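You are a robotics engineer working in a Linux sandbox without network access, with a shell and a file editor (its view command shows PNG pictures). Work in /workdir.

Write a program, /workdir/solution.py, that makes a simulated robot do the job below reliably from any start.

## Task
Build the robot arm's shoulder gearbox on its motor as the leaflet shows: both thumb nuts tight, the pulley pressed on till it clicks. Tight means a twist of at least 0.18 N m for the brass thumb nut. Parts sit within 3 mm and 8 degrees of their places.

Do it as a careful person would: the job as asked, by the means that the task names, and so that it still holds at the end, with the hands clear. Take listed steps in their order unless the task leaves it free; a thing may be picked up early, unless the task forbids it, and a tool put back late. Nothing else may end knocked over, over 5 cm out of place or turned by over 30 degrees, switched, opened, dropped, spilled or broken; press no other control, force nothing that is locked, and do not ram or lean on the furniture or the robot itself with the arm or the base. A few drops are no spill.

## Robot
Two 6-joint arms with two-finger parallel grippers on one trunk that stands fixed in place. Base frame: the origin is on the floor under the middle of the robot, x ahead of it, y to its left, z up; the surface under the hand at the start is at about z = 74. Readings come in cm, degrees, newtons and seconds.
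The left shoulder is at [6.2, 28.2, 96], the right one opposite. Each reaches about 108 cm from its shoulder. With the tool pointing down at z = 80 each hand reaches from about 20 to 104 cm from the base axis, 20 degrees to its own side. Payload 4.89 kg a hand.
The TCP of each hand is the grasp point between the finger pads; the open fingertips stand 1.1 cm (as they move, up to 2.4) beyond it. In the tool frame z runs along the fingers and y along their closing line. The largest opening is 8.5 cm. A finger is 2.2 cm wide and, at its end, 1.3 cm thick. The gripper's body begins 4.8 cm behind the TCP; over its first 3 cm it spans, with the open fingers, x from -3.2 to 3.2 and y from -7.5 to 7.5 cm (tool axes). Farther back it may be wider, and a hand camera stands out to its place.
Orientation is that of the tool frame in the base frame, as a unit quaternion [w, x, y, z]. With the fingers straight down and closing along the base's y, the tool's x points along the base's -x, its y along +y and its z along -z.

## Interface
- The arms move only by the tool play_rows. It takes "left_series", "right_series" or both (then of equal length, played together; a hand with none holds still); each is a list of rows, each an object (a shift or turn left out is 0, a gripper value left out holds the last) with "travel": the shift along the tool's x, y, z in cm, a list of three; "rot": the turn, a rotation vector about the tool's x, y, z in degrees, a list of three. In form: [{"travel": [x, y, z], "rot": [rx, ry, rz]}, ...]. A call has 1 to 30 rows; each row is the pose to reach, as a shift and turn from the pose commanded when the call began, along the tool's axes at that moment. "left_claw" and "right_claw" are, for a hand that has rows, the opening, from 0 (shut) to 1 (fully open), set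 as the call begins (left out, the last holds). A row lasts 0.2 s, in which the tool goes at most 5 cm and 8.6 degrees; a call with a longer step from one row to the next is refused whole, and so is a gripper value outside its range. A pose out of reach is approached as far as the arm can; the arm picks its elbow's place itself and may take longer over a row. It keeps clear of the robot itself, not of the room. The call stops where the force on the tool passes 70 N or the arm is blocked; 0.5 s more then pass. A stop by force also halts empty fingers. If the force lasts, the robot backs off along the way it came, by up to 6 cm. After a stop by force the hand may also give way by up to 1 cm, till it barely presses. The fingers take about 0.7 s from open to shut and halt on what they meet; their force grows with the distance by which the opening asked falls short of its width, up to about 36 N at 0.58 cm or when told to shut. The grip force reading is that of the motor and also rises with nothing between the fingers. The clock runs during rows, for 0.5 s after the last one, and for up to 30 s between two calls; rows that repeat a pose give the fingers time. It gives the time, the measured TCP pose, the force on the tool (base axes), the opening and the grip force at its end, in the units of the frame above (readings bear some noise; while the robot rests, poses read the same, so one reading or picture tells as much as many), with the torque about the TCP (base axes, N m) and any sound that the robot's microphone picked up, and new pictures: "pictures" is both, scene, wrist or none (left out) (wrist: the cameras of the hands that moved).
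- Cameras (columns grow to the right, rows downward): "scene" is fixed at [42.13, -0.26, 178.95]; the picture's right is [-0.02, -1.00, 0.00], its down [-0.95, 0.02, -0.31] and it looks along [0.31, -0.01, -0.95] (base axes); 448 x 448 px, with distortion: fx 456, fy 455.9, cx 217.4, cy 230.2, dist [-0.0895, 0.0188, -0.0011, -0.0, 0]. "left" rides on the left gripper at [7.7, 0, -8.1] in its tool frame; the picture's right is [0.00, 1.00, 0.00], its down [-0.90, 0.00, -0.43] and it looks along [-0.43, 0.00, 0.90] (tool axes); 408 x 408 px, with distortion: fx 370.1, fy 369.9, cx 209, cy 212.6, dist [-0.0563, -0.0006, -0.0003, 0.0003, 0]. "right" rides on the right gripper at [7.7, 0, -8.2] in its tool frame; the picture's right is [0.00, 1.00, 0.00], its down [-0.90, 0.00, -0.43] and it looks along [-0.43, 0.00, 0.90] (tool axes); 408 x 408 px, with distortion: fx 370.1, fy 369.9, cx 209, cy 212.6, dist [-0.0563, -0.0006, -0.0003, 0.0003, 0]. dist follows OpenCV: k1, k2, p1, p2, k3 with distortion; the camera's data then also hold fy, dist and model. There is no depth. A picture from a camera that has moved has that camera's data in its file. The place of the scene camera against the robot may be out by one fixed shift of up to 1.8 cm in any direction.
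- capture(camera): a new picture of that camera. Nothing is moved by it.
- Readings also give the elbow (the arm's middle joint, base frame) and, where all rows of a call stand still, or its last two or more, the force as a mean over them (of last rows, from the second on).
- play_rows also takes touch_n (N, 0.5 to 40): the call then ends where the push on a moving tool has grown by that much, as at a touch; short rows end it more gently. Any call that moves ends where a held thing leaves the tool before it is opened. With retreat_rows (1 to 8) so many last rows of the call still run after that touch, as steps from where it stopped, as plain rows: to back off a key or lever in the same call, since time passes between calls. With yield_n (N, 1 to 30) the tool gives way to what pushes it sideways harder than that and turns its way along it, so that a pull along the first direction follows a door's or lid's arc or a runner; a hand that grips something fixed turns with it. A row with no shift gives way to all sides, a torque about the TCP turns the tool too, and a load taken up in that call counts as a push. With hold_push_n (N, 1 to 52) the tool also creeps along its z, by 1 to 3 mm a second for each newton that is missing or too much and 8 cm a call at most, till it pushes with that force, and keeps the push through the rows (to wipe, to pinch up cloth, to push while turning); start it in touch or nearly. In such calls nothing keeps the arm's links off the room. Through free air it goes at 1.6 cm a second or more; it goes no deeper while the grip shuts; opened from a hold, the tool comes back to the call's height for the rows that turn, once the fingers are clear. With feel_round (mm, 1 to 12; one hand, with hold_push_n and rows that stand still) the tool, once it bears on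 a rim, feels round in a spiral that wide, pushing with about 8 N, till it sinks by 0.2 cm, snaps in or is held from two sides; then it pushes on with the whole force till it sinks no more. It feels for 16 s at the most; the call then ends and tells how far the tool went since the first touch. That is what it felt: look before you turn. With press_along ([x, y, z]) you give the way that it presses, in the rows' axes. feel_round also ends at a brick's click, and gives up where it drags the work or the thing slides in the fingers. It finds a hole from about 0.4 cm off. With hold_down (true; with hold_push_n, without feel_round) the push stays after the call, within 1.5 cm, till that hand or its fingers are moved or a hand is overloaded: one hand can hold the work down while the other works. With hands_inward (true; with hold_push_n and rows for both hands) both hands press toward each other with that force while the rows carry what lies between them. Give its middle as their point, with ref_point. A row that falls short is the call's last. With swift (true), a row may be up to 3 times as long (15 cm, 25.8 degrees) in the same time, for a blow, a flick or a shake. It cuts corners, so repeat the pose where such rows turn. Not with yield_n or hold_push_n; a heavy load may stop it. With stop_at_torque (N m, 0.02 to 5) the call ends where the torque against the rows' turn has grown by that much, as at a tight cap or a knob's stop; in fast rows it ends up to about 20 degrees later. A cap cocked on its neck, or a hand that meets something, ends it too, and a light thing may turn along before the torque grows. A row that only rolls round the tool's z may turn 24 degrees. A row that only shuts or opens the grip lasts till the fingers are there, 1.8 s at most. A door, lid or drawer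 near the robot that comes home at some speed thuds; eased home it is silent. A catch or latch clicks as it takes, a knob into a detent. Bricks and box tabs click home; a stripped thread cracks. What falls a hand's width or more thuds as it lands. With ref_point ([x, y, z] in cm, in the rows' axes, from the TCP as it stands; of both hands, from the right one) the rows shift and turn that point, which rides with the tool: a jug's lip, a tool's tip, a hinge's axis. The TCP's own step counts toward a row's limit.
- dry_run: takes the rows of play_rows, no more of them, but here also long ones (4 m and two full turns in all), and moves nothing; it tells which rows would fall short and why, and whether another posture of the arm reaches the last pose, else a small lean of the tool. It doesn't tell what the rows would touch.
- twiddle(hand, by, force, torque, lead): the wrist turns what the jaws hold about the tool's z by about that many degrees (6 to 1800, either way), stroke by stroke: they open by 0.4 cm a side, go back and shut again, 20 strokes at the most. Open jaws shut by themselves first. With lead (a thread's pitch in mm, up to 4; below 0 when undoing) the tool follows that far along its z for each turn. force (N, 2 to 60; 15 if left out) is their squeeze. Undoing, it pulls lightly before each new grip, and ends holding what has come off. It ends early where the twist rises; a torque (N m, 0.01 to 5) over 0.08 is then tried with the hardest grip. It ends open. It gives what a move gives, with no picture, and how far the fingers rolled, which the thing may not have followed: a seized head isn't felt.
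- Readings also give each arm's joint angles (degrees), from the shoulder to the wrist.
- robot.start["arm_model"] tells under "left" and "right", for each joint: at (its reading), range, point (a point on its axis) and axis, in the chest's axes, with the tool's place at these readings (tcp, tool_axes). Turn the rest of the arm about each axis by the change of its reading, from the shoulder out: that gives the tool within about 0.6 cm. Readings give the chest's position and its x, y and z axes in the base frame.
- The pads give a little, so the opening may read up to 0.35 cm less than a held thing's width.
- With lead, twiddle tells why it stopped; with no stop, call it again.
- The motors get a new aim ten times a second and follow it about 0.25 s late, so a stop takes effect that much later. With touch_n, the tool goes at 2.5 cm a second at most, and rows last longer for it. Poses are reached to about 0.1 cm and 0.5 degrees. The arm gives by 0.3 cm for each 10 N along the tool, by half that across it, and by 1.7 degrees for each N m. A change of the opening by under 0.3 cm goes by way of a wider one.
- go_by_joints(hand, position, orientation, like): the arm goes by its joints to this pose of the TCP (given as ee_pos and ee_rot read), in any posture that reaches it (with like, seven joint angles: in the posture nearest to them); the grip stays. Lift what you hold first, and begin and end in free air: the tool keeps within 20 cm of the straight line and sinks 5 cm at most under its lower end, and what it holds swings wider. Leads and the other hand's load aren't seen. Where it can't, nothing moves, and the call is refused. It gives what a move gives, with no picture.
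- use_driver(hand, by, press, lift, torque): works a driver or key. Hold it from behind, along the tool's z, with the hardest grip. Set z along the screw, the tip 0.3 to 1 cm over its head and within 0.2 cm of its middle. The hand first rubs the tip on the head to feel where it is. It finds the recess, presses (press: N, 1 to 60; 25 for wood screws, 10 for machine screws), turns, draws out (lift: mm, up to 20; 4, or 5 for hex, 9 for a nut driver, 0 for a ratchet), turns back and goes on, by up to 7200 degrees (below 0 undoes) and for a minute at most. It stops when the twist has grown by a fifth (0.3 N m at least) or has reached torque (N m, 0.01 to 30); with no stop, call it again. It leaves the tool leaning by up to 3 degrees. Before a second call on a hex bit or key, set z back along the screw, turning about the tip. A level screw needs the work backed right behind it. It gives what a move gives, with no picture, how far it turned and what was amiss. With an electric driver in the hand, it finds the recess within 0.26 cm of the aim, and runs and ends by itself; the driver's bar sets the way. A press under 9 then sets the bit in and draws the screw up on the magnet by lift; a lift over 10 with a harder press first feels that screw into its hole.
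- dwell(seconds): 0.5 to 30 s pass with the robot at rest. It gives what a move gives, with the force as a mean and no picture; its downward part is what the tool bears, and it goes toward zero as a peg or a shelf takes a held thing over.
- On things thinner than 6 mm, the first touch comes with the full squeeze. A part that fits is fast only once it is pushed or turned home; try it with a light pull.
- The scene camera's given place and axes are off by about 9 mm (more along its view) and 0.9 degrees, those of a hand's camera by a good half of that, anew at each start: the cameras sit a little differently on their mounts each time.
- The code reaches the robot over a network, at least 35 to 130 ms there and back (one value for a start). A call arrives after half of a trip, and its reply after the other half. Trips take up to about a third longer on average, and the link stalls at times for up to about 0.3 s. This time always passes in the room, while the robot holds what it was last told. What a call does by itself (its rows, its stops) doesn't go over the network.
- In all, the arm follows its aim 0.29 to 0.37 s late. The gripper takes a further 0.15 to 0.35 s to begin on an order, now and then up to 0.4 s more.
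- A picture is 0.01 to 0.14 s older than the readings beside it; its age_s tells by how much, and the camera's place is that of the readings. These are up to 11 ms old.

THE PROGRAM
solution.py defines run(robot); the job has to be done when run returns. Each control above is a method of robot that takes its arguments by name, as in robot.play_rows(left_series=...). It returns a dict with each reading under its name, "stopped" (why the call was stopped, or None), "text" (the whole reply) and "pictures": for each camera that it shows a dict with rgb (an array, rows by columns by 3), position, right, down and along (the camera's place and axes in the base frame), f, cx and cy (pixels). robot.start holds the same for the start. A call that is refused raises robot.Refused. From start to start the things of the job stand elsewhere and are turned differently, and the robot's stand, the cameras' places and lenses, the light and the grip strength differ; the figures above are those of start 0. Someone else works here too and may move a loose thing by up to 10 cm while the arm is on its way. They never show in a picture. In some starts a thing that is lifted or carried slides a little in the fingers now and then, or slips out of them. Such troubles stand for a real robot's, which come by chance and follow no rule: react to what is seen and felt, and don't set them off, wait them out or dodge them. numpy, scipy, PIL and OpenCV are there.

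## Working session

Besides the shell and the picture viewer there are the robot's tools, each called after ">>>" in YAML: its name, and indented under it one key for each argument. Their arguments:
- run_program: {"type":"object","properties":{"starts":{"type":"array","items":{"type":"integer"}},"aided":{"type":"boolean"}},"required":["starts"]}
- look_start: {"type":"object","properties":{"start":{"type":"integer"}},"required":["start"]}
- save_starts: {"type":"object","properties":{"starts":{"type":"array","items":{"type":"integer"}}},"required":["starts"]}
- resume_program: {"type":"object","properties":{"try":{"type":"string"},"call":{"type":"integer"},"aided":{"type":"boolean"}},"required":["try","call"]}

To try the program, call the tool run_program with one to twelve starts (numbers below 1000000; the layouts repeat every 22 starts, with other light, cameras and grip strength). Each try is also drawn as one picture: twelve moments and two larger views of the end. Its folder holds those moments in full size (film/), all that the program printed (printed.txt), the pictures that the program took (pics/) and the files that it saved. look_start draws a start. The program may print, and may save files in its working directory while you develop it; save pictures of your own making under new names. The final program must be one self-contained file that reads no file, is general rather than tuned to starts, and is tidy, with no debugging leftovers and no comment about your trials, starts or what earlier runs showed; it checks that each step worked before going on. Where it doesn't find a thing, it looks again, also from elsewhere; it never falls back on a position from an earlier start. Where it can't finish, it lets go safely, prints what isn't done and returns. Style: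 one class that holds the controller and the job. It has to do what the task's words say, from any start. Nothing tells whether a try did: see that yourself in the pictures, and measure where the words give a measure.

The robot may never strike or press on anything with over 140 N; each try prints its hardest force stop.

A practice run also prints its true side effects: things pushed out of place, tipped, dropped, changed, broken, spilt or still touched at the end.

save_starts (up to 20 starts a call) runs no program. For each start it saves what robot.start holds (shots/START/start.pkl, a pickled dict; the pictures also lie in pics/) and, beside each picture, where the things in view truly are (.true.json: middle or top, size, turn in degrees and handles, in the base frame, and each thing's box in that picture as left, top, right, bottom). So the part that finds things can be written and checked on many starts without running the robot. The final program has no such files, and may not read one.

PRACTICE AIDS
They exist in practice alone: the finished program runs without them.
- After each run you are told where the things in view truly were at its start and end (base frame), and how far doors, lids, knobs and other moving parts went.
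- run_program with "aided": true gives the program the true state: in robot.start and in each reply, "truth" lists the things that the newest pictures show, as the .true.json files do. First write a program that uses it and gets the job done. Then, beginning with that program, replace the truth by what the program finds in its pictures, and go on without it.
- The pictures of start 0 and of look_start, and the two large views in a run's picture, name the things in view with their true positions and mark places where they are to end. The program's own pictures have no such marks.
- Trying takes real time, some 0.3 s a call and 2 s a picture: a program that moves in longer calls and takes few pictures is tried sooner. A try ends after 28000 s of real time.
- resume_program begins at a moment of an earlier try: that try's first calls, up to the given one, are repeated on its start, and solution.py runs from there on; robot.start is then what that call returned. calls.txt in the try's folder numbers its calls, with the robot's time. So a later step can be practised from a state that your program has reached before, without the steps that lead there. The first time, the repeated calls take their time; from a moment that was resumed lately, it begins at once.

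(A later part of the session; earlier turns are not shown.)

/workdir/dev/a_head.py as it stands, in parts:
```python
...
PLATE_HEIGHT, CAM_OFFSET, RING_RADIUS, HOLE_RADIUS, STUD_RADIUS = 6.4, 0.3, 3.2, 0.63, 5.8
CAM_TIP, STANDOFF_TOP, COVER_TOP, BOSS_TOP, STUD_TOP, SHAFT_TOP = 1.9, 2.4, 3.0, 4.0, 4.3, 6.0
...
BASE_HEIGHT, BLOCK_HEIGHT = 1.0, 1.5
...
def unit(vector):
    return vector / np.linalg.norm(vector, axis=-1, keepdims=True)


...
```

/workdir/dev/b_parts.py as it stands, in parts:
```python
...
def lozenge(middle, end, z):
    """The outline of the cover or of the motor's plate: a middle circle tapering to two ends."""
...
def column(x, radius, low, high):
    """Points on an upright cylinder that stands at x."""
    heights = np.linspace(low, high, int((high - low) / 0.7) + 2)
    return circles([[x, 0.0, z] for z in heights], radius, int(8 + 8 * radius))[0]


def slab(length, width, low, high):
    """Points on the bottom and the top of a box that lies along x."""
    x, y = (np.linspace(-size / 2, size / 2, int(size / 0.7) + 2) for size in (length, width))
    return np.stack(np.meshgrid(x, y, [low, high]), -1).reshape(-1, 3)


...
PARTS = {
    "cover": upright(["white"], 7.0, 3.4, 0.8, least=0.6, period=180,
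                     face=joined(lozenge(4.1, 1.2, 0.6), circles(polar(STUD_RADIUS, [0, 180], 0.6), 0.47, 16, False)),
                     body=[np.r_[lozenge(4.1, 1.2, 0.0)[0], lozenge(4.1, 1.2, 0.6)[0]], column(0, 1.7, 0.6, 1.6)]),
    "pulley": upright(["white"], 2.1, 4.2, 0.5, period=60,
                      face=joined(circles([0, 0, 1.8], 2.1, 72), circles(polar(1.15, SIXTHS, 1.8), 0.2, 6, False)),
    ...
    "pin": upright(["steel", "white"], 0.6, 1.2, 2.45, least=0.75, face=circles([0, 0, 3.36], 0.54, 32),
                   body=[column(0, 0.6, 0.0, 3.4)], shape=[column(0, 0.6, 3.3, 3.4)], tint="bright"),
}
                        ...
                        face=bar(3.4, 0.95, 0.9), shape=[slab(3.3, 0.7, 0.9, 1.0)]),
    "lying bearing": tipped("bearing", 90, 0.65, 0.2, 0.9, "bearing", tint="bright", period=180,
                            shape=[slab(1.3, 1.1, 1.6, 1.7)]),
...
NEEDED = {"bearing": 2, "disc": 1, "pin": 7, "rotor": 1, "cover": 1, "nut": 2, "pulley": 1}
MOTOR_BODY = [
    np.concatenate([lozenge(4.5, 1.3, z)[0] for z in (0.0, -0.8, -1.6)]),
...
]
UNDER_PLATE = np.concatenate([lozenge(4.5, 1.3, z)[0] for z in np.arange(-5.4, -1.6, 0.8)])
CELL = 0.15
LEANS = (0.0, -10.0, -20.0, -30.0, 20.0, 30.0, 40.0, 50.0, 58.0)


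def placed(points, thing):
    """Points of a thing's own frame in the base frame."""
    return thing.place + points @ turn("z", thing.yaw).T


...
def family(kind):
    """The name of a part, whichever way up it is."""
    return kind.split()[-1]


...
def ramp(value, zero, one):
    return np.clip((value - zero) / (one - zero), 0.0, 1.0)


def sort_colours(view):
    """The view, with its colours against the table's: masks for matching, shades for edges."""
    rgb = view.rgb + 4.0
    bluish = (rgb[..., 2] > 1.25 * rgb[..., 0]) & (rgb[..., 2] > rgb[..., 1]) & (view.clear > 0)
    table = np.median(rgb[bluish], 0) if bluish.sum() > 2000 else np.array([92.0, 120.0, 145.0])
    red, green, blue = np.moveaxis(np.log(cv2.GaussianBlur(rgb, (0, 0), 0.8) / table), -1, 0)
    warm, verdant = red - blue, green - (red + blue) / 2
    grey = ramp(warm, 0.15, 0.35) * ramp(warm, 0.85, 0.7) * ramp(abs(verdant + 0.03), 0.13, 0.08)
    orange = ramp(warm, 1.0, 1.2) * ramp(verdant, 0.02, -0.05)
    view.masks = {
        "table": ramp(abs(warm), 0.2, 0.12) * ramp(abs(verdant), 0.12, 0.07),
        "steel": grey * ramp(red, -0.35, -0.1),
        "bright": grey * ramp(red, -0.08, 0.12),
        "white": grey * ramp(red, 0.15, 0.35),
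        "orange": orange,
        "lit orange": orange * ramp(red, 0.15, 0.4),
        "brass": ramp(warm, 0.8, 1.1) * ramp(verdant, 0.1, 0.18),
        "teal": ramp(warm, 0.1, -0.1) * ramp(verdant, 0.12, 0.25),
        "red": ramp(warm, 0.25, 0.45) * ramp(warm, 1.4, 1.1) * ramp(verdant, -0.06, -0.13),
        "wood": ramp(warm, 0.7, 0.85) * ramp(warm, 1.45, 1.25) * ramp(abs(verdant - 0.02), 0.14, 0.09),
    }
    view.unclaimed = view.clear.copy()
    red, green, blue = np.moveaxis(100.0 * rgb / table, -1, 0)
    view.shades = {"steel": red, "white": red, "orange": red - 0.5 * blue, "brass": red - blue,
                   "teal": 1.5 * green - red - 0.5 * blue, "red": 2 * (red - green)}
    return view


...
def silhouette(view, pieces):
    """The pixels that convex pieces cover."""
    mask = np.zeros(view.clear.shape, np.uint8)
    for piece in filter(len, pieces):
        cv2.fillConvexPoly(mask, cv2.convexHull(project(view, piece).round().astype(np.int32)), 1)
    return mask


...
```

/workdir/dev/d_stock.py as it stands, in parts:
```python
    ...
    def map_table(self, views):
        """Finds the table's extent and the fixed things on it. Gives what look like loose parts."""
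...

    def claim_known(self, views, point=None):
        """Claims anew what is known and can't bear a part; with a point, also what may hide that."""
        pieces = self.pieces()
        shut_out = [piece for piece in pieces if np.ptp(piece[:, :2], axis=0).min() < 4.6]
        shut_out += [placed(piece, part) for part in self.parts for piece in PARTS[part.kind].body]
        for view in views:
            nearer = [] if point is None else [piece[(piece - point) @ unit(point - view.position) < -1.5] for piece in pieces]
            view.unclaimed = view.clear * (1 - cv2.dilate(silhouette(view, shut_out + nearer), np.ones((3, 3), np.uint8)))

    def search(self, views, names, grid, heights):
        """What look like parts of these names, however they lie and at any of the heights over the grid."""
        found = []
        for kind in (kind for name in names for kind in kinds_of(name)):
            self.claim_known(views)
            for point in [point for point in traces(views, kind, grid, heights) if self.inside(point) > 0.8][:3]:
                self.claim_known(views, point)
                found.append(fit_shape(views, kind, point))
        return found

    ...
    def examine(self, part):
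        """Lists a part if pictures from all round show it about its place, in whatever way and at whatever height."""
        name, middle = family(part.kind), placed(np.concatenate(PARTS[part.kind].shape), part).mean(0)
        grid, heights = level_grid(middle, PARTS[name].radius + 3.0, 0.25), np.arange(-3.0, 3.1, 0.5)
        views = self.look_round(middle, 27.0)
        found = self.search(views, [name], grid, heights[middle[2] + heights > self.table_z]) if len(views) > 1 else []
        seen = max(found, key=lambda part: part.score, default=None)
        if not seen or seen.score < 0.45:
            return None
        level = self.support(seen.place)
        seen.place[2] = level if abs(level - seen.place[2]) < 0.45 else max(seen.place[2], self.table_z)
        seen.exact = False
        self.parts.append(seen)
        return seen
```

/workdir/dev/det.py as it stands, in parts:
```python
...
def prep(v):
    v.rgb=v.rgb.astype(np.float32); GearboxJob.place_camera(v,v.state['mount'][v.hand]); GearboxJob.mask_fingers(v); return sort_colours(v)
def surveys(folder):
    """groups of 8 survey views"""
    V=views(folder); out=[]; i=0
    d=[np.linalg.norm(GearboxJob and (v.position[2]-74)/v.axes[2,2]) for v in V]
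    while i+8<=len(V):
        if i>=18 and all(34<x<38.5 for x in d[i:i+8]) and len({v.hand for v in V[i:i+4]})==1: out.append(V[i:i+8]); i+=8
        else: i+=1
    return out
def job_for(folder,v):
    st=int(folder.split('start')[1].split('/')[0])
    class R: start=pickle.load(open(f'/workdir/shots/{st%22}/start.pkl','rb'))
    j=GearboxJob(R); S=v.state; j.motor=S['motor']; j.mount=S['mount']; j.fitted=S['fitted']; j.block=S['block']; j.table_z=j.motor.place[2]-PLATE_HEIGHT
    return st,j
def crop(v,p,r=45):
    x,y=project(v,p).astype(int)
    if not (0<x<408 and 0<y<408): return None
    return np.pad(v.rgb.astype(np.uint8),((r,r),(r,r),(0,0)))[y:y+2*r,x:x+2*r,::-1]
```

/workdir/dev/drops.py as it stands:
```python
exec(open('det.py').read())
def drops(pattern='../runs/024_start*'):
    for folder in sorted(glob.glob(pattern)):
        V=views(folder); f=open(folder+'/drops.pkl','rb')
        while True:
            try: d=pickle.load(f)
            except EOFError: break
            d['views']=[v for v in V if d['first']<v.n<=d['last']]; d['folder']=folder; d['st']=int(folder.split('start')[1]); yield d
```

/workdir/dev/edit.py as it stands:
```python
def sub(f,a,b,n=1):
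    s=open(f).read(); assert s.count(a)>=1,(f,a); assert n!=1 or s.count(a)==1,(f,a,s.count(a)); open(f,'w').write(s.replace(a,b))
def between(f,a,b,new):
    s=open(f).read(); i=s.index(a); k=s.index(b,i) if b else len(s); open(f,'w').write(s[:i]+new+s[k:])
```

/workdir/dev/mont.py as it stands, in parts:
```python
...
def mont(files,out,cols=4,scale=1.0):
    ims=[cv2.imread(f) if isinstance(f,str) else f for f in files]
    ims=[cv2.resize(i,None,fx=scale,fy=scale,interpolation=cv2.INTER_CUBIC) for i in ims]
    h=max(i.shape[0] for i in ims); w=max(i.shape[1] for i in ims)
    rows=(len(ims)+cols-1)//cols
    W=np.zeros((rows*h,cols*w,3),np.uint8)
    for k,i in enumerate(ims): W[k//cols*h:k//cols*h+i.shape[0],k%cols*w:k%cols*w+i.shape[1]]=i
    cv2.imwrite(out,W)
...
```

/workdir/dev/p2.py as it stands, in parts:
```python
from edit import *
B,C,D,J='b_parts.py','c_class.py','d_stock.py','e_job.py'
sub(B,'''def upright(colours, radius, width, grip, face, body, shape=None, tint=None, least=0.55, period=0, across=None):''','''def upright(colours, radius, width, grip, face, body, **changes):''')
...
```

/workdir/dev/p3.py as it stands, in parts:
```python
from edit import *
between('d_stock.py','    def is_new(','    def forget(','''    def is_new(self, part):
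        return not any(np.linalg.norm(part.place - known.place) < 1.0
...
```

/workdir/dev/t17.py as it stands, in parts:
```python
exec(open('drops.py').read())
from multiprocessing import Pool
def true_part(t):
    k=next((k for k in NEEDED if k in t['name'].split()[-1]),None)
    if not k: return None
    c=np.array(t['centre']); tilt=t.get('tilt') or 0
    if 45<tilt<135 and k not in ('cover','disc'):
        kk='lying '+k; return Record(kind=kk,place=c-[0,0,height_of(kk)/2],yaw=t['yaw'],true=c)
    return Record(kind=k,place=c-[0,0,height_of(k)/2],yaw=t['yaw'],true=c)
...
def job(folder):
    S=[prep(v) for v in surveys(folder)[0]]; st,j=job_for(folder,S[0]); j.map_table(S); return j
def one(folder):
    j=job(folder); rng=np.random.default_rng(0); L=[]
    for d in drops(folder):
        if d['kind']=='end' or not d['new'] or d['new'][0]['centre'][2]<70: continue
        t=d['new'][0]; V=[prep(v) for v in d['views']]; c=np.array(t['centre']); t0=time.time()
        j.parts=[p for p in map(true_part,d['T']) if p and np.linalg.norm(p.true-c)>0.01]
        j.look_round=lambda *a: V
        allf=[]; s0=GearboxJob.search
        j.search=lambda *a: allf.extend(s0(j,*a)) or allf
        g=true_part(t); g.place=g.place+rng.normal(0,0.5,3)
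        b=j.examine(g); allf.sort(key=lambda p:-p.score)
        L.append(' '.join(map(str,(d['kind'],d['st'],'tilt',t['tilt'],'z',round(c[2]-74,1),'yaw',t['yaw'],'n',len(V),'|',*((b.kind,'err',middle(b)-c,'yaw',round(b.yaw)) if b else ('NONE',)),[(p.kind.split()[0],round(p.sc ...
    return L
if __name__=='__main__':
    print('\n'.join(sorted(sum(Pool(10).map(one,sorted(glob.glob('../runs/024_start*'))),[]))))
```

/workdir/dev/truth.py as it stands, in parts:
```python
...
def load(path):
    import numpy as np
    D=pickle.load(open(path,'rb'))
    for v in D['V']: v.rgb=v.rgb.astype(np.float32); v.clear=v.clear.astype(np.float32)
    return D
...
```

```bash
nproc; free -g; ps aux --sort=-%cpu | head -14 | cut -c1-150; cat /tmp/bash_jobs.1000/dcb57108e9ee/std*
```

```text
2
               total        used        free      shared  buff/cache   available
Mem:               3           0           3           0           0           3
Swap:              0           0           0
USER       PID %CPU %MEM    VSZ   RSS TTY      STAT START   TIME COMMAND
root        48  1.2  0.0      0     0 ?        S    07:05   5:23 [kswapd0]
root         1  0.5  0.3  68740 13712 ?        S<Ll 07:05   2:22 /process_api --firecracker-init --addr 0.0.0.0:2024 --max-ws-buffer-size 32768 --bloc
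root      7166  0.1  0.0      0     0 ?        I    13:55   0:01 [kworker/0:2-virtio_vsock]
root      7120  0.0  0.0      0     0 ?        I    13:44   0:01 [kworker/1:1-virtio_vsock]
root       352  0.0  0.0      0     0 ?        I<   07:05   0:13 [kworker/1:1H-kblockd]
root      6493  0.0  0.0      0     0 ?        I    12:52   0:01 [kworker/0:0-events_power_efficient]
root        15  0.0  0.0      0     0 ?        I    07:05   0:06 [rcu_preempt]
root       446  0.0  0.0   5544  1068 ?        Sl   07:05   0:02 line_io_tools/binary_backend --uid 1000 --gid 1000 --startup-timeout 60 --env {"AWS_C
root        38  0.0  0.0      0     0 ?        S    07:05   0:02 [kcompactd0]
root        40  0.0  0.0      0     0 ?        SN   07:05   0:01 [khugepaged]
agent      447  0.0  0.0   6004  3424 ?        Ss   07:05   0:01 bash /dev/fd/3
root      1721  0.0  0.0      0     0 ?        I    07:53   0:01 [kworker/u8:2-kvfree_rcu_reclaim]
bearing 11 tilt 0 z 0.6 yaw -43.0 n 4 | bearing err [ 0.06 -0.06  0.03] yaw 0 [('bearing', np.float64(0.92)), ('lying', np.float64(0.39))] 3.4
bearing 13 tilt 90 z 1.0 yaw -90.0 n 4 | lying bearing err [-0.04  0.09 -0.01] yaw -3 [('lying', np.float64(0.79))] 2.1
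bearing 18 tilt 180 z 0.6 yaw -48.0 n 4 | NONE [('lying', np.float64(0.22)), ('lying', np.float64(0.04))] 3.6
bearing 19 tilt 180 z 0.6 yaw 174.0 n 4 | bearing err [0.03 0.01 0.03] yaw 0 [('bearing', np.float64(0.92)), ('lying', np.float64(0.27))] 4.1
bearing 20 tilt 0 z 0.6 yaw 24.0 n 4 | bearing err [ 0.   -0.02  0.06] yaw 0 [('bearing', np.float64(0.91)), ('lying', np.float64(0.45)), ('lying', np.float64(0.34))] 182.3
bearing 4 tilt 0 z 2.2 yaw -149.0 n 4 | NONE [('lying', np.float64(0.11))] 3.3
cover 18 tilt 14 z 1.7 yaw -61.0 n 4 | cover err [-0.26 -0.08 -0.2 ] yaw 120 [('cover', np.float64(0.93))] 3.9
cover 20 tilt 176 z 0.9 yaw -174.0 n 4 | cover err [ 0.06 -0.07  1.08] yaw 6 [('cover', np.float64(0.96)), ('cover', np.float64(0.61))] 7.8
cover 6 tilt 0 z 1.8 yaw -77.0 n 4 | cover err [-0.07 -0.08 -0.03] yaw 102 [('cover', np.float64(0.9))] 3.7
disc 19 tilt 180 z 0.6 yaw 144.0 n 4 | disc err [-0.07  0.05 -0.02] yaw -6 [('disc', np.float64(0.87))] 2.4
disc 4 tilt 180 z 0.6 yaw -169.0 n 4 | disc err [-0.16 -0.09 -0.02] yaw -18 [('disc', np.float64(0.89))] 3.2
disc 8 tilt 0 z 7.0 yaw 116.0 n 4 | disc err [-0.07 -0.01 -0.02] yaw 27 [('disc', np.float64(0.93))] 4.2
nut 0 tilt 180 z 0.7 yaw 14.0 n 4 | nut err [-0.01 -0.   -0.01] yaw 0 [('nut', np.float64(0.92)), ('lying', np.float64(0.73))] 6.0
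nut 11 tilt 0 z 0.7 yaw -100.0 n 4 | nut err [-0.03  0.02 -0.02] yaw 0 [('nut', np.float64(0.92)), ('lying', np.float64(0.73))] 5.0
nut 13 tilt 0 z 1.7 yaw 128.0 n 4 | nut err [ 0.    0.05 -0.01] yaw 0 [('nut', np.float64(0.94)), ('lying', np.float64(0.74))] 6.0
nut 13 tilt 180 z 0.7 yaw 93.0 n 4 | nut err [-0.1   0.08 -0.01] yaw 0 [('nut', np.float64(0.9)), ('lying', np.float64(0.73))] 107.1
nut 17 tilt 0 z 7.1 yaw -17.0 n 4 | nut err [ 0.06 -0.01 -0.03] yaw 0 [('nut', np.float64(0.9)), ('lying', np.float64(0.69))] 6.1
nut 18 tilt 180 z 0.7 yaw -68.0 n 4 | nut err [ 0.03 -0.03 -0.03] yaw 0 [('nut', np.float64(0.9)), ('lying', np.float64(0.73))] 5.5
nut 19 tilt 180 z 0.7 yaw -101.0 n 4 | nut err [ 0.13  0.04 -0.02] yaw 0 [('nut', np.float64(0.92)), ('lying', np.float64(0.72))] 3.6
nut 20 tilt 130 z 1.5 yaw -166.0 n 4 | nut err [ 0.21  0.28 -0.79] yaw 0 [('nut', np.float64(0.86)), ('lying', np.float64(0.79))] 5.3
nut 4 tilt 180 z 0.7 yaw 11.0 n 4 | nut err [ 0.03 -0.05 -0.02] yaw 0 [('nut', np.float64(0.89)), ('lying', np.float64(0.72))] 4.5
nut 6 tilt 180 z 7.1 yaw -130.0 n 4 | nut err [ 0.   -0.08 -1.03] yaw 0 [('nut', np.float64(0.87)), ('lying', np.float64(0.66))] 1.1
nut 8 tilt 90 z 1.4 yaw 93.0 n 4 | lying nut err [-0.3   0.02 -0.02] yaw 3 [('lying', np.float64(0.72)), ('nut', np.float64(0.57))] 4.9
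pin 0 tilt 0 z 8.1 yaw -66.0 n 4 | pin err [ 0.06  0.05 -0.01] yaw 0 [('pin', np.float64(0.77)), ('lying', np.float64(0.29))] 3.3
pin 0 tilt 0 z 8.1 yaw 82.0 n 4 | pin err [-0.01 -0.02 -0.01] yaw 0 [('pin', np.float64(0.77)), ('lying', np.float64(0.32))] 4.1
pin 11 tilt 90 z 0.6 yaw -156.0 n 4 | lying pin err [-0.08  0.11 -0.02] yaw 111 [('lying', np.float64(0.79)), ('pin', np.float64(0.35))] 4.2
pin 11 tilt 90 z 1.6 yaw 52.0 n 4 | lying pin err [-0.51  0.43 -0.02] yaw 141 [('lying', np.float64(0.46)), ('pin', np.float64(0.33))] 182.2
pin 18 tilt 0 z 2.7 yaw 122.0 n 4 | pin err [-0.03  0.02 -0.03] yaw 0 [('pin', np.float64(0.74)), ('lying', np.float64(0.28))] 3.8
pin 19 tilt 90 z 0.6 yaw -26.0 n 4 | lying pin err [-0.11  0.02 -0.02] yaw 65 [('lying', np.float64(0.85)), ('pin', np.float64(0.32))] 4.5
pin 20 tilt 0 z 8.1 yaw 0.0 n 4 | pin err [-0.   -0.    0.01] yaw 0 [('pin', np.float64(0.83)), ('lying', np.float64(0.5))] 3.8
pin 20 tilt 90 z 0.6 yaw -129.0 n 4 | lying pin err [-0.27  0.3   0.01] yaw 140 [('lying', np.float64(0.73)), ('pin', np.float64(0.32))] 3.8
pin 4 tilt 90 z 0.6 yaw -24.0 n 4 | lying pin err [-0.02  0.04 -0.02] yaw 65 [('lying', np.float64(0.79)), ('pin', np.float64(0.34))] 4.3
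pin 4 tilt 90 z 0.6 yaw 143.0 n 4 | lying pin err [-0.44 -0.57 -0.02] yaw 54 [('lying', np.float64(0.6)), ('pin', np.float64(0.33))] 3.6
pin 6 tilt 0 z 1.7 yaw 2.0 n 4 | pin err [ 0.    0.05 -0.03] yaw 0 [('pin', np.float64(0.77)), ('lying', np.float64(0.28))] 5.4
pin 6 tilt 90 z 7.0 yaw -128.0 n 4 | lying pin err [-0.24  0.23 -0.03] yaw 144 [('lying', np.float64(0.73)), ('pin', np.float64(0.35))] 4.9
pin 8 tilt 90 z 0.6 yaw -140.0 n 4 | lying pin err [-0.03  0.12 -0.02] yaw 129 [('lying', np.float64(0.89)), ('pin', np.float64(0.33))] 3.8
pin 8 tilt 90 z 1.6 yaw 4.0 n 4 | lying pin err [-0.07  0.06 -0.02] yaw 97 [('lying', np.float64(0.82)), ('pin', np.float64(0.38))] 4.1
pulley 0 tilt 0 z 1.9 yaw -141.0 n 4 | pulley err [-0.04 -0.03 -0.01] yaw -5 [('pulley', np.float64(0.95)), ('lying', np.float64(0.78))] 6.2
pulley 11 tilt 180 z 0.9 yaw 26.0 n 4 | lying pulley err [-0.1  -0.09  1.18] yaw 85 [('lying', np.float64(0.76))] 5.5
pulley 13 tilt 0 z 0.9 yaw 95.0 n 4 | pulley err [-0.07 -0.   -0.01] yaw 1 [('pulley', np.float64(0.94)), ('lying', np.float64(0.77))] 5.6
pulley 18 tilt 180 z 0.9 yaw -53.0 n 4 | pulley err [-0.   -0.06 -0.03] yaw -6 [('pulley', np.float64(0.95)), ('lying', np.float64(0.75))] 6.0
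pulley 19 tilt 0 z 0.9 yaw 121.0 n 4 | pulley err [ 0.05  0.04 -0.02] yaw 7 [('pulley', np.float64(0.96)), ('lying', np.float64(0.76))] 5.8
pulley 6 tilt 90 z 2.1 yaw 91.0 n 4 | lying pulley err [-0.03  0.01 -0.03] yaw -1 [('lying', np.float64(0.72)), ('pulley', np.float64(0.44)), ('lying', np.float64(0.16)), ('lying', np.float64(0.06))] 190.0
pulley 8 tilt 180 z 0.9 yaw 54.0 n 4 | pulley err [ 0.01 -0.02 -0.02] yaw -5 [('pulley', np.float64(0.95)), ('lying', np.float64(0.77))] 108.0
rotor 11 tilt 57 z 2.9 yaw -109.0 n 4 | leaning rotor err [-0.12  0.1   0.17] yaw 144 [('leaning', np.float64(0.88)), ('lying', np.float64(0.79)), ('rotor', np.float64(0.57))] 11.3
rotor 13 tilt 113 z 1.6 yaw -116.0 n 4 | lying rotor err [0.08 0.11 0.01] yaw 90 [('lying', np.float64(0.91)), ('leaning', np.float64(0.76)), ('rotor', np.float64(0.46)), ('rotor', np.float64(0.46))] 13.3
rotor 18 tilt 96 z 2.1 yaw -7.0 n 4 | lying rotor err [-0.12  0.06  0.23] yaw 93 [('lying', np.float64(0.58)), ('leaning', np.float64(0.55)), ('rotor', np.float64(0.48))] 9.8
rotor 19 tilt 0 z 2.8 yaw 11.0 n 4 | rotor err [ 0.06 -0.   -0.07] yaw 0 [('rotor', np.float64(0.91)), ('leaning', np.float64(0.65)), ('lying', np.float64(0.54))] 8.7
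rotor 20 tilt 0 z 9.2 yaw 84.0 n 4 | rotor err [ 0.03 -0.05 -0.04] yaw 0 [('rotor', np.float64(0.91)), ('leaning', np.float64(0.66)), ('lying', np.float64(0.55))] 7.6
rotor 4 tilt 113 z 1.6 yaw 164.0 n 4 | lying rotor err [-0.04 -0.1   0.01] yaw 273 [('lying', np.float64(0.89)), ('leaning', np.float64(0.78)), ('rotor', np.float64(0.49))] 9.6
rotor 6 tilt 113 z 1.6 yaw 34.0 n 4 | lying rotor err [ 0.04 -0.19 -0.  ] yaw 316 [('lying', np.float64(0.92)), ('leaning', np.float64(0.81)), ('rotor', np.float64(0.55)), ('rotor', np.float64(0.48))] 12.9
rotor 8 tilt 111 z 7.9 yaw 164.0 n 4 | lying rotor err [ 0.02 -0.08  0.11] yaw 284 [('lying', np.float64(0.91)), ('leaning', np.float64(0.77)), ('rotor', np.float64(0.48))] 10.2
2
               total        used        free      shared  buff/cache   available
Mem:               3           0           3           0           0           3
Swap:              0           0           0
```

```bash
cd /workdir/dev; cat > t19.py <<'E'
exec(open('t17.py').read().split('def one')[0])
ims=[]
for a in sys.argv[1:]:
    st,kind,z=a.split(':'); folder=f'../runs/024_start{st}'; j=job(folder)
    for d in drops(folder):
        if d['kind']==kind and abs(d['new'][0]['centre'][2]-74-float(z))<0.11:
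            c=np.array(d['new'][0]['centre']); V=[prep(v) for v in d['views']]
            j.parts=[p for p in map(true_part,d['T']) if p and np.linalg.norm(p.true-c)>0.01]
            j.claim_known(V,c)
            for v in V:
                m=v.masks[PARTS[kind].tint]; w=copy.copy(v); w.rgb=np.dstack([255*m,255*m,255*m*v.unclaimed+80*(1-v.unclaimed)])
                ims+=[cv2.resize(crop(x,c,40),None,fx=2,fy=2) for x in (v,w)]
mont(ims,'/tmp/m.png',8,1.0)
E
sed -i 's/^from multiprocessing import Pool/from multiprocessing import Pool; import copy/; s/Pool(10)/Pool(2)/; s/round(p.score,2)/round(float(p.score),2)/' t17.py; python t19.py 18:bearing:0.6 4:bearing:2.2 6:nut:7.1 20:nut:1.5 11:pin:1.6 18:rotor:2.1
```

```text
(no output)
```

View /tmp/m.png

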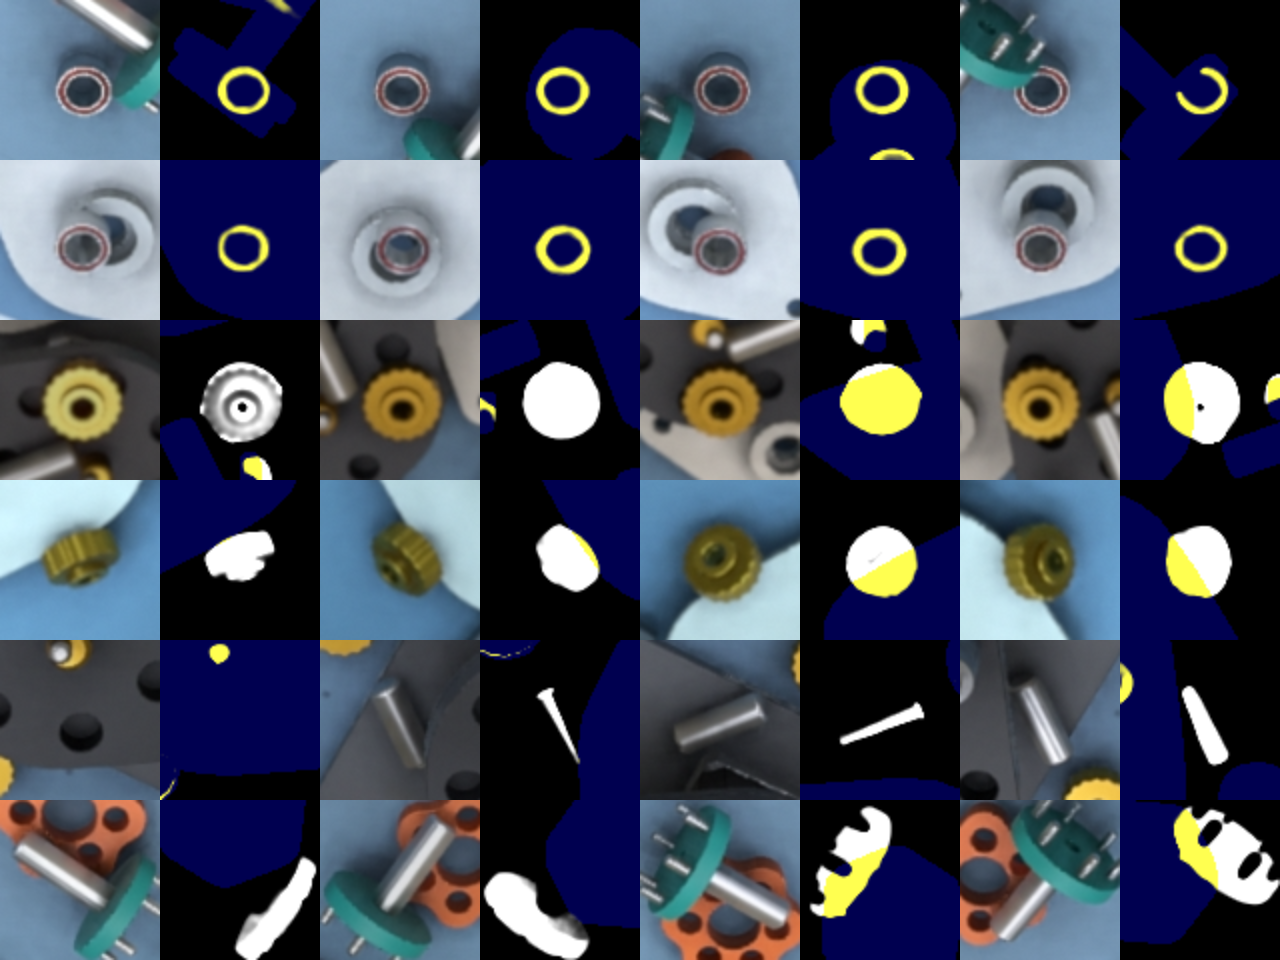

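```bash
cd /workdir/dev; cat > p4.py <<'E'
from edit import *
B,C,D,J='b_parts.py','c_class.py','d_stock.py','e_job.py'
between(B,'MOTOR_BODY = [','UNDER_PLATE','''MOTOR_POSTS = [column(0, 0.3, 0.0, CAM_TIP)] + [
    column(x, *size) for x in (STUD_RADIUS, -STUD_RADIUS) for size in ((0.7, 0.0, STANDOFF_TOP), (0.4, STANDOFF_TOP, STUD_TOP))]
MOTOR_BODY = MOTOR_POSTS + [
    np.concatenate([lozenge(4.5, 1.3, z)[0] for z in (0.0, -0.8, -1.6)]),
    column(0, 4.0, -PLATE_HEIGHT, 0.0), slab(16.0, 11.2, -PLATE_HEIGHT, BASE_HEIGHT - PLATE_HEIGHT)]
''')
sub(B,'''        "bright": grey * ramp(red, -0.08, 0.12),
''','''        "bright": grey * ramp(red, -0.08, 0.12),
        "glint": grey * ramp(cv2.morphologyEx(red, cv2.MORPH_TOPHAT, np.ones((23, 23), np.uint8)), GL0, GL1),
''')
sub(B,'CELL = 0.15\n','CELL = 0.15\nGL0, GL1 = 0.15, 0.35\n')
sub(B,'shape=[column(0, 0.6, 3.3, 3.4)], tint="bright")','shape=[column(0, 0.6, 3.3, 3.4)], tint="glint")')
sub(B,'"bearing", tint="bright"','"bearing", tint="glint"')
between(D,'    def claim_known(','    def search(','''    def claim_known(self, views, kind, point=None):
        """Claims anew the known things that may be taken for a part of the kind; with a point, also what may hide it."""
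        pieces, grey = self.pieces(), PARTS[kind].tint in ("white", "bright", "glint")
        things = [(self.motor, MOTOR_POSTS), (self.block, self.block.body[:2])]
        things += [(part, PARTS[part.kind].body) for part in self.parts + self.fitted
                   if family(part.kind) == family(kind) or (grey and part.kind != "disc")]
        alike = [placed(piece, thing) for thing, body in things for piece in body]
        for view in views:
            nearer = [] if point is None else [piece[(piece - point) @ unit(point - view.position) < -1.5] for piece in pieces]
            view.unclaimed = view.clear * (1 - cv2.dilate(silhouette(view, alike + nearer), np.ones((3, 3), np.uint8)))

''')
sub(D,'self.claim_known(views)','self.claim_known(views, kind)')
sub(D,'self.claim_known(views, point)','self.claim_known(views, kind, point)')
sub(D,"level if abs(level - seen.place[2]) < 0.45 else max(seen.place[2], self.table_z)","level if -1.2 < seen.place[2] - level < 0.45 else max(seen.place[2], self.table_z)")
sub('t19.py','claim_known(V,c)','claim_known(V,kind,c)')
sub('t17.py',"if d['kind']=='end' or","if d['kind'] not in sys.argv[1].split(',') or")
sub('t17.py',"def true_part(t):","if len(sys.argv)>2 and '=' in sys.argv[2]: exec(sys.argv[2])\ndef true_part(t):")
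E
python p4.py; export OMP_NUM_THREADS=1; time python t17.py pin,bearing | cut -c1-170; python t19.py 11:pin:1.6 8:pin:1.6 6:pin:7.0 13:bearing:1.0 4:pin:0.6
```

```text
bearing 11 tilt 0 z 0.6 yaw -43.0 n 4 | bearing err [-0.01 -0.08  0.03] yaw 0 [('bearing', 0.92), ('lying', 0.39)] 0.5
bearing 13 tilt 90 z 1.0 yaw -90.0 n 4 | NONE [('lying', 0.39), ('lying', 0.29), ('lying', 0.24)] 0.7
bearing 18 tilt 180 z 0.6 yaw -48.0 n 4 | bearing err [0.05 0.04 0.06] yaw 0 [('bearing', 0.6), ('lying', 0.51), ('bearing', 0.25)] 0.5
bearing 19 tilt 180 z 0.6 yaw 174.0 n 4 | bearing err [-0.01 -0.02  0.03] yaw 0 [('bearing', 0.91), ('lying', 0.36)] 0.3
bearing 20 tilt 0 z 0.6 yaw 24.0 n 4 | bearing err [-0.04 -0.09  0.06] yaw 0 [('bearing', 0.92), ('lying', 0.46), ('lying', 0.44)] 0.6
bearing 4 tilt 0 z 2.2 yaw -149.0 n 4 | bearing err [ 0.03 -0.03  0.05] yaw 0 [('bearing', 0.91), ('lying', 0.15)] 0.7
pin 0 tilt 0 z 8.1 yaw -66.0 n 4 | NONE [('lying', 0.33), ('lying', 0.25), ('lying', 0.22), ('pin', 0.18)] 1.0
pin 0 tilt 0 z 8.1 yaw 82.0 n 4 | NONE [('lying', 0.27), ('lying', 0.27), ('lying', 0.25), ('pin', 0.2)] 1.1
pin 11 tilt 90 z 0.6 yaw -156.0 n 4 | lying pin err [ 0.   -0.01 -0.02] yaw 115 [('lying', 0.84), ('pin', 0.33), ('lying', 0.14), ('lying', 0.14)] 1.0
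pin 11 tilt 90 z 1.6 yaw 52.0 n 4 | lying pin err [-0.1  -0.15 -0.02] yaw 141 [('lying', 0.59), ('lying', 0.33), ('pin', 0.26), ('pin', 0.07)] 0.9
pin 18 tilt 0 z 2.7 yaw 122.0 n 4 | NONE [('lying', 0.33), ('lying', 0.28), ('lying', 0.26), ('pin', 0.24)] 1.0
pin 19 tilt 90 z 0.6 yaw -26.0 n 4 | lying pin err [-0.13 -0.01 -0.02] yaw 66 [('lying', 0.75), ('lying', 0.47), ('pin', 0.29), ('pin', 0.17)] 1.0
pin 20 tilt 0 z 8.1 yaw 0.0 n 4 | NONE [('lying', 0.28), ('lying', 0.23), ('lying', 0.2), ('pin', 0.13)] 1.0
pin 20 tilt 90 z 0.6 yaw -129.0 n 4 | lying pin err [-0.15  0.2   0.01] yaw 141 [('lying', 0.76), ('pin', 0.33)] 0.5
pin 4 tilt 90 z 0.6 yaw -24.0 n 4 | lying pin err [ 0.05  0.1  -0.02] yaw 65 [('lying', 0.78), ('pin', 0.37)] 0.4
pin 4 tilt 90 z 0.6 yaw 143.0 n 4 | lying pin err [ 0.08  0.08 -0.02] yaw 52 [('lying', 0.58), ('lying', 0.43), ('pin', 0.32), ('pin', 0.26)] 0.7
pin 6 tilt 0 z 1.7 yaw 2.0 n 4 | pin err [ 0.    0.05 -0.03] yaw 0 [('pin', 0.7), ('lying', 0.27)] 0.3
pin 6 tilt 90 z 7.0 yaw -128.0 n 4 | NONE [('lying', 0.33), ('pin', 0.29), ('lying', 0.27), ('lying', 0.24)] 1.0
pin 8 tilt 90 z 0.6 yaw -140.0 n 4 | lying pin err [-0.01  0.06 -0.02] yaw 131 [('lying', 0.83), ('pin', 0.34), ('lying', 0.23), ('lying', 0.2)] 1.1
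pin 8 tilt 90 z 1.6 yaw 4.0 n 4 | lying pin err [ 2.67 -0.02 -1.02] yaw 2 [('lying', 0.49), ('lying', 0.47), ('lying', 0.37), ('pin', 0.32)] 1.0
real	1m12.523s
user	1m46.735s
sys	0m15.450s
```

View /tmp/m.png

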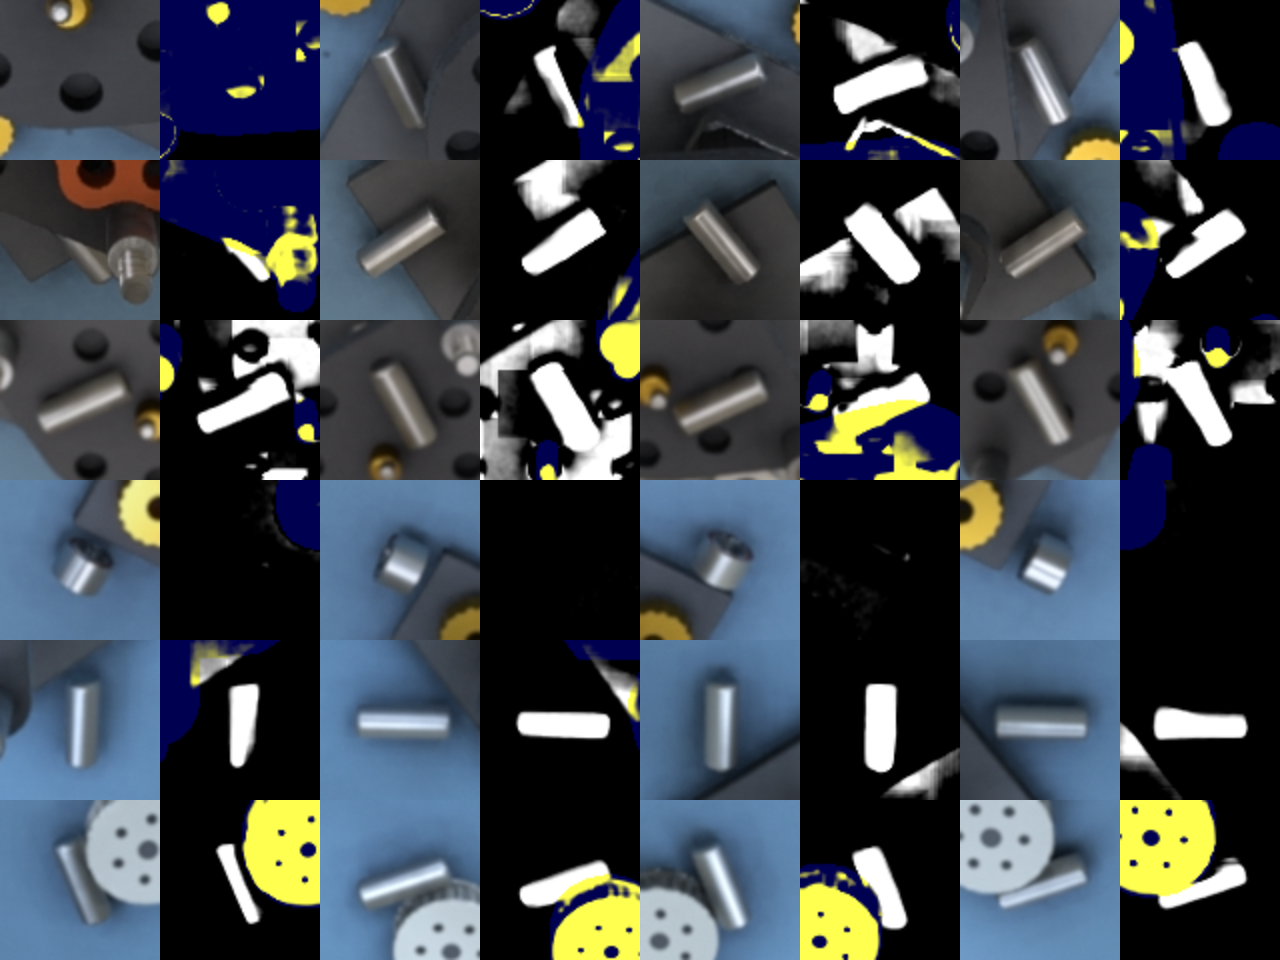

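```bash
cd /workdir/dev; python - <<'E'
from edit import *
sub('b_parts.py','GL0, GL1),','GL0, GL1) * ramp(red, GL2, GL3),')
sub('b_parts.py','GL0, GL1 = 0.15, 0.35','GL0, GL1, GL2, GL3 = 0.15, 0.35, -0.3, -0.1')
sub('t17.py',"""    S=[prep(v) for v in surveys(folder)[0]]; st,j=job_for(folder,S[0]); j.map_table(S); return j""","""    c='/tmp/job_'+folder.split('/')[-1]+'.pkl'
    S=surveys(folder)[0]; st,j=job_for(folder,S[0])
    if not os.path.exists(c):
        j.map_table([prep(v) for v in S]); pickle.dump((j.table,j.block,j.fixtures),open(c,'wb'))
    j.table,j.block,j.fixtures=pickle.load(open(c,'rb')); return j""")
sub('t17.py','import copy','import copy,os')
E
export OMP_NUM_THREADS=1
for v in "0.15,0.35,-0.3,-0.1" "0.25,0.45,-0.35,-0.15" "0.2,0.4,-0.2,0.0" "-2,-1,-0.08,0.12" "-2,-1,-0.15,0.05"; do echo "== $v"; python t17.py pin,bearing "GL0,GL1,GL2,GL3=$v" | grep -v "^bearing.*tilt [01]" | python -c "
import sys,re,numpy as np
for l in sys.stdin:
    m=re.search(r'err \[(.*?)\]',l); s=re.findall(r', (\d\.\d+)\)',l)
    print('%s/%s(%s)'%(round(float(np.linalg.norm(np.fromstring(m[1],sep=' '))),1) if m else 'X',s[0],s[1] if len(s)>1 else ''),end=' ')
print()"; done
```

```text
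== 0.15,0.35,-0.3,-0.1
0.1/0.75() 0.1/0.86(0.32) 0.1/0.86(0.33) 0.1/0.84(0.35) 0.3/0.67(0.37) 0.1/0.71(0.28) 0.1/0.83(0.32) 0.0/0.9(0.5) 0.3/0.76(0.33) 0.1/0.8(0.35) 0.1/0.81(0.35) 0.1/0.7(0.27) 0.1/0.84(0.33) 0.2/0.82(0.34) 0.1/0.76(0.36) 
== 0.25,0.45,-0.35,-0.15
0.1/0.71(0.14) 0.1/0.59(0.31) 0.1/0.74(0.42) 0.1/0.84(0.33) 0.7/0.54(0.36) 0.1/0.69(0.28) 0.1/0.8(0.32) 0.0/0.79(0.45) 0.1/0.7(0.31) 0.1/0.77(0.35) 0.1/0.82(0.35) 0.1/0.64(0.26) 0.1/0.83(0.31) 0.1/0.8(0.34) 0.1/0.74(0.33) 
== 0.2,0.4,-0.2,0.0
0.1/0.79() 0.1/0.81(0.31) 0.0/0.82(0.48) 0.0/0.84(0.35) 0.2/0.64(0.36) 0.1/0.72(0.28) 0.2/0.8(0.32) 0.0/0.86(0.51) 0.0/0.74(0.32) 0.1/0.79(0.35) 0.0/0.86(0.34) 0.1/0.68(0.27) 0.1/0.85(0.33) 0.1/0.83(0.34) 0.1/0.82(0.37) 
== -2,-1,-0.08,0.12
0.1/0.79() 0.1/0.77(0.29) 0.0/0.77(0.32) 0.1/0.76(0.35) 0.4/0.5(0.32) 0.1/0.74(0.28) 0.1/0.83(0.32) 0.0/0.83(0.51) 0.1/0.84(0.33) 0.1/0.79(0.34) 0.7/0.6(0.33) 0.1/0.77(0.28) 0.1/0.84(0.33) 0.1/0.9(0.34) 0.1/0.83(0.38) 
== -2,-1,-0.15,0.05
0.1/0.81() 0.1/0.8(0.3) 0.0/0.8(0.47) 0.1/0.82(0.36) 0.9/0.45(0.36) 0.1/0.77(0.29) 0.1/0.86(0.33) 0.0/0.87(0.51) 0.4/0.74(0.33) 0.1/0.81(0.35) 0.0/0.87(0.34) 0.1/0.79(0.29) 0.1/0.86(0.33) 0.1/0.86(0.34) 0.1/0.84(0.38) 
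```

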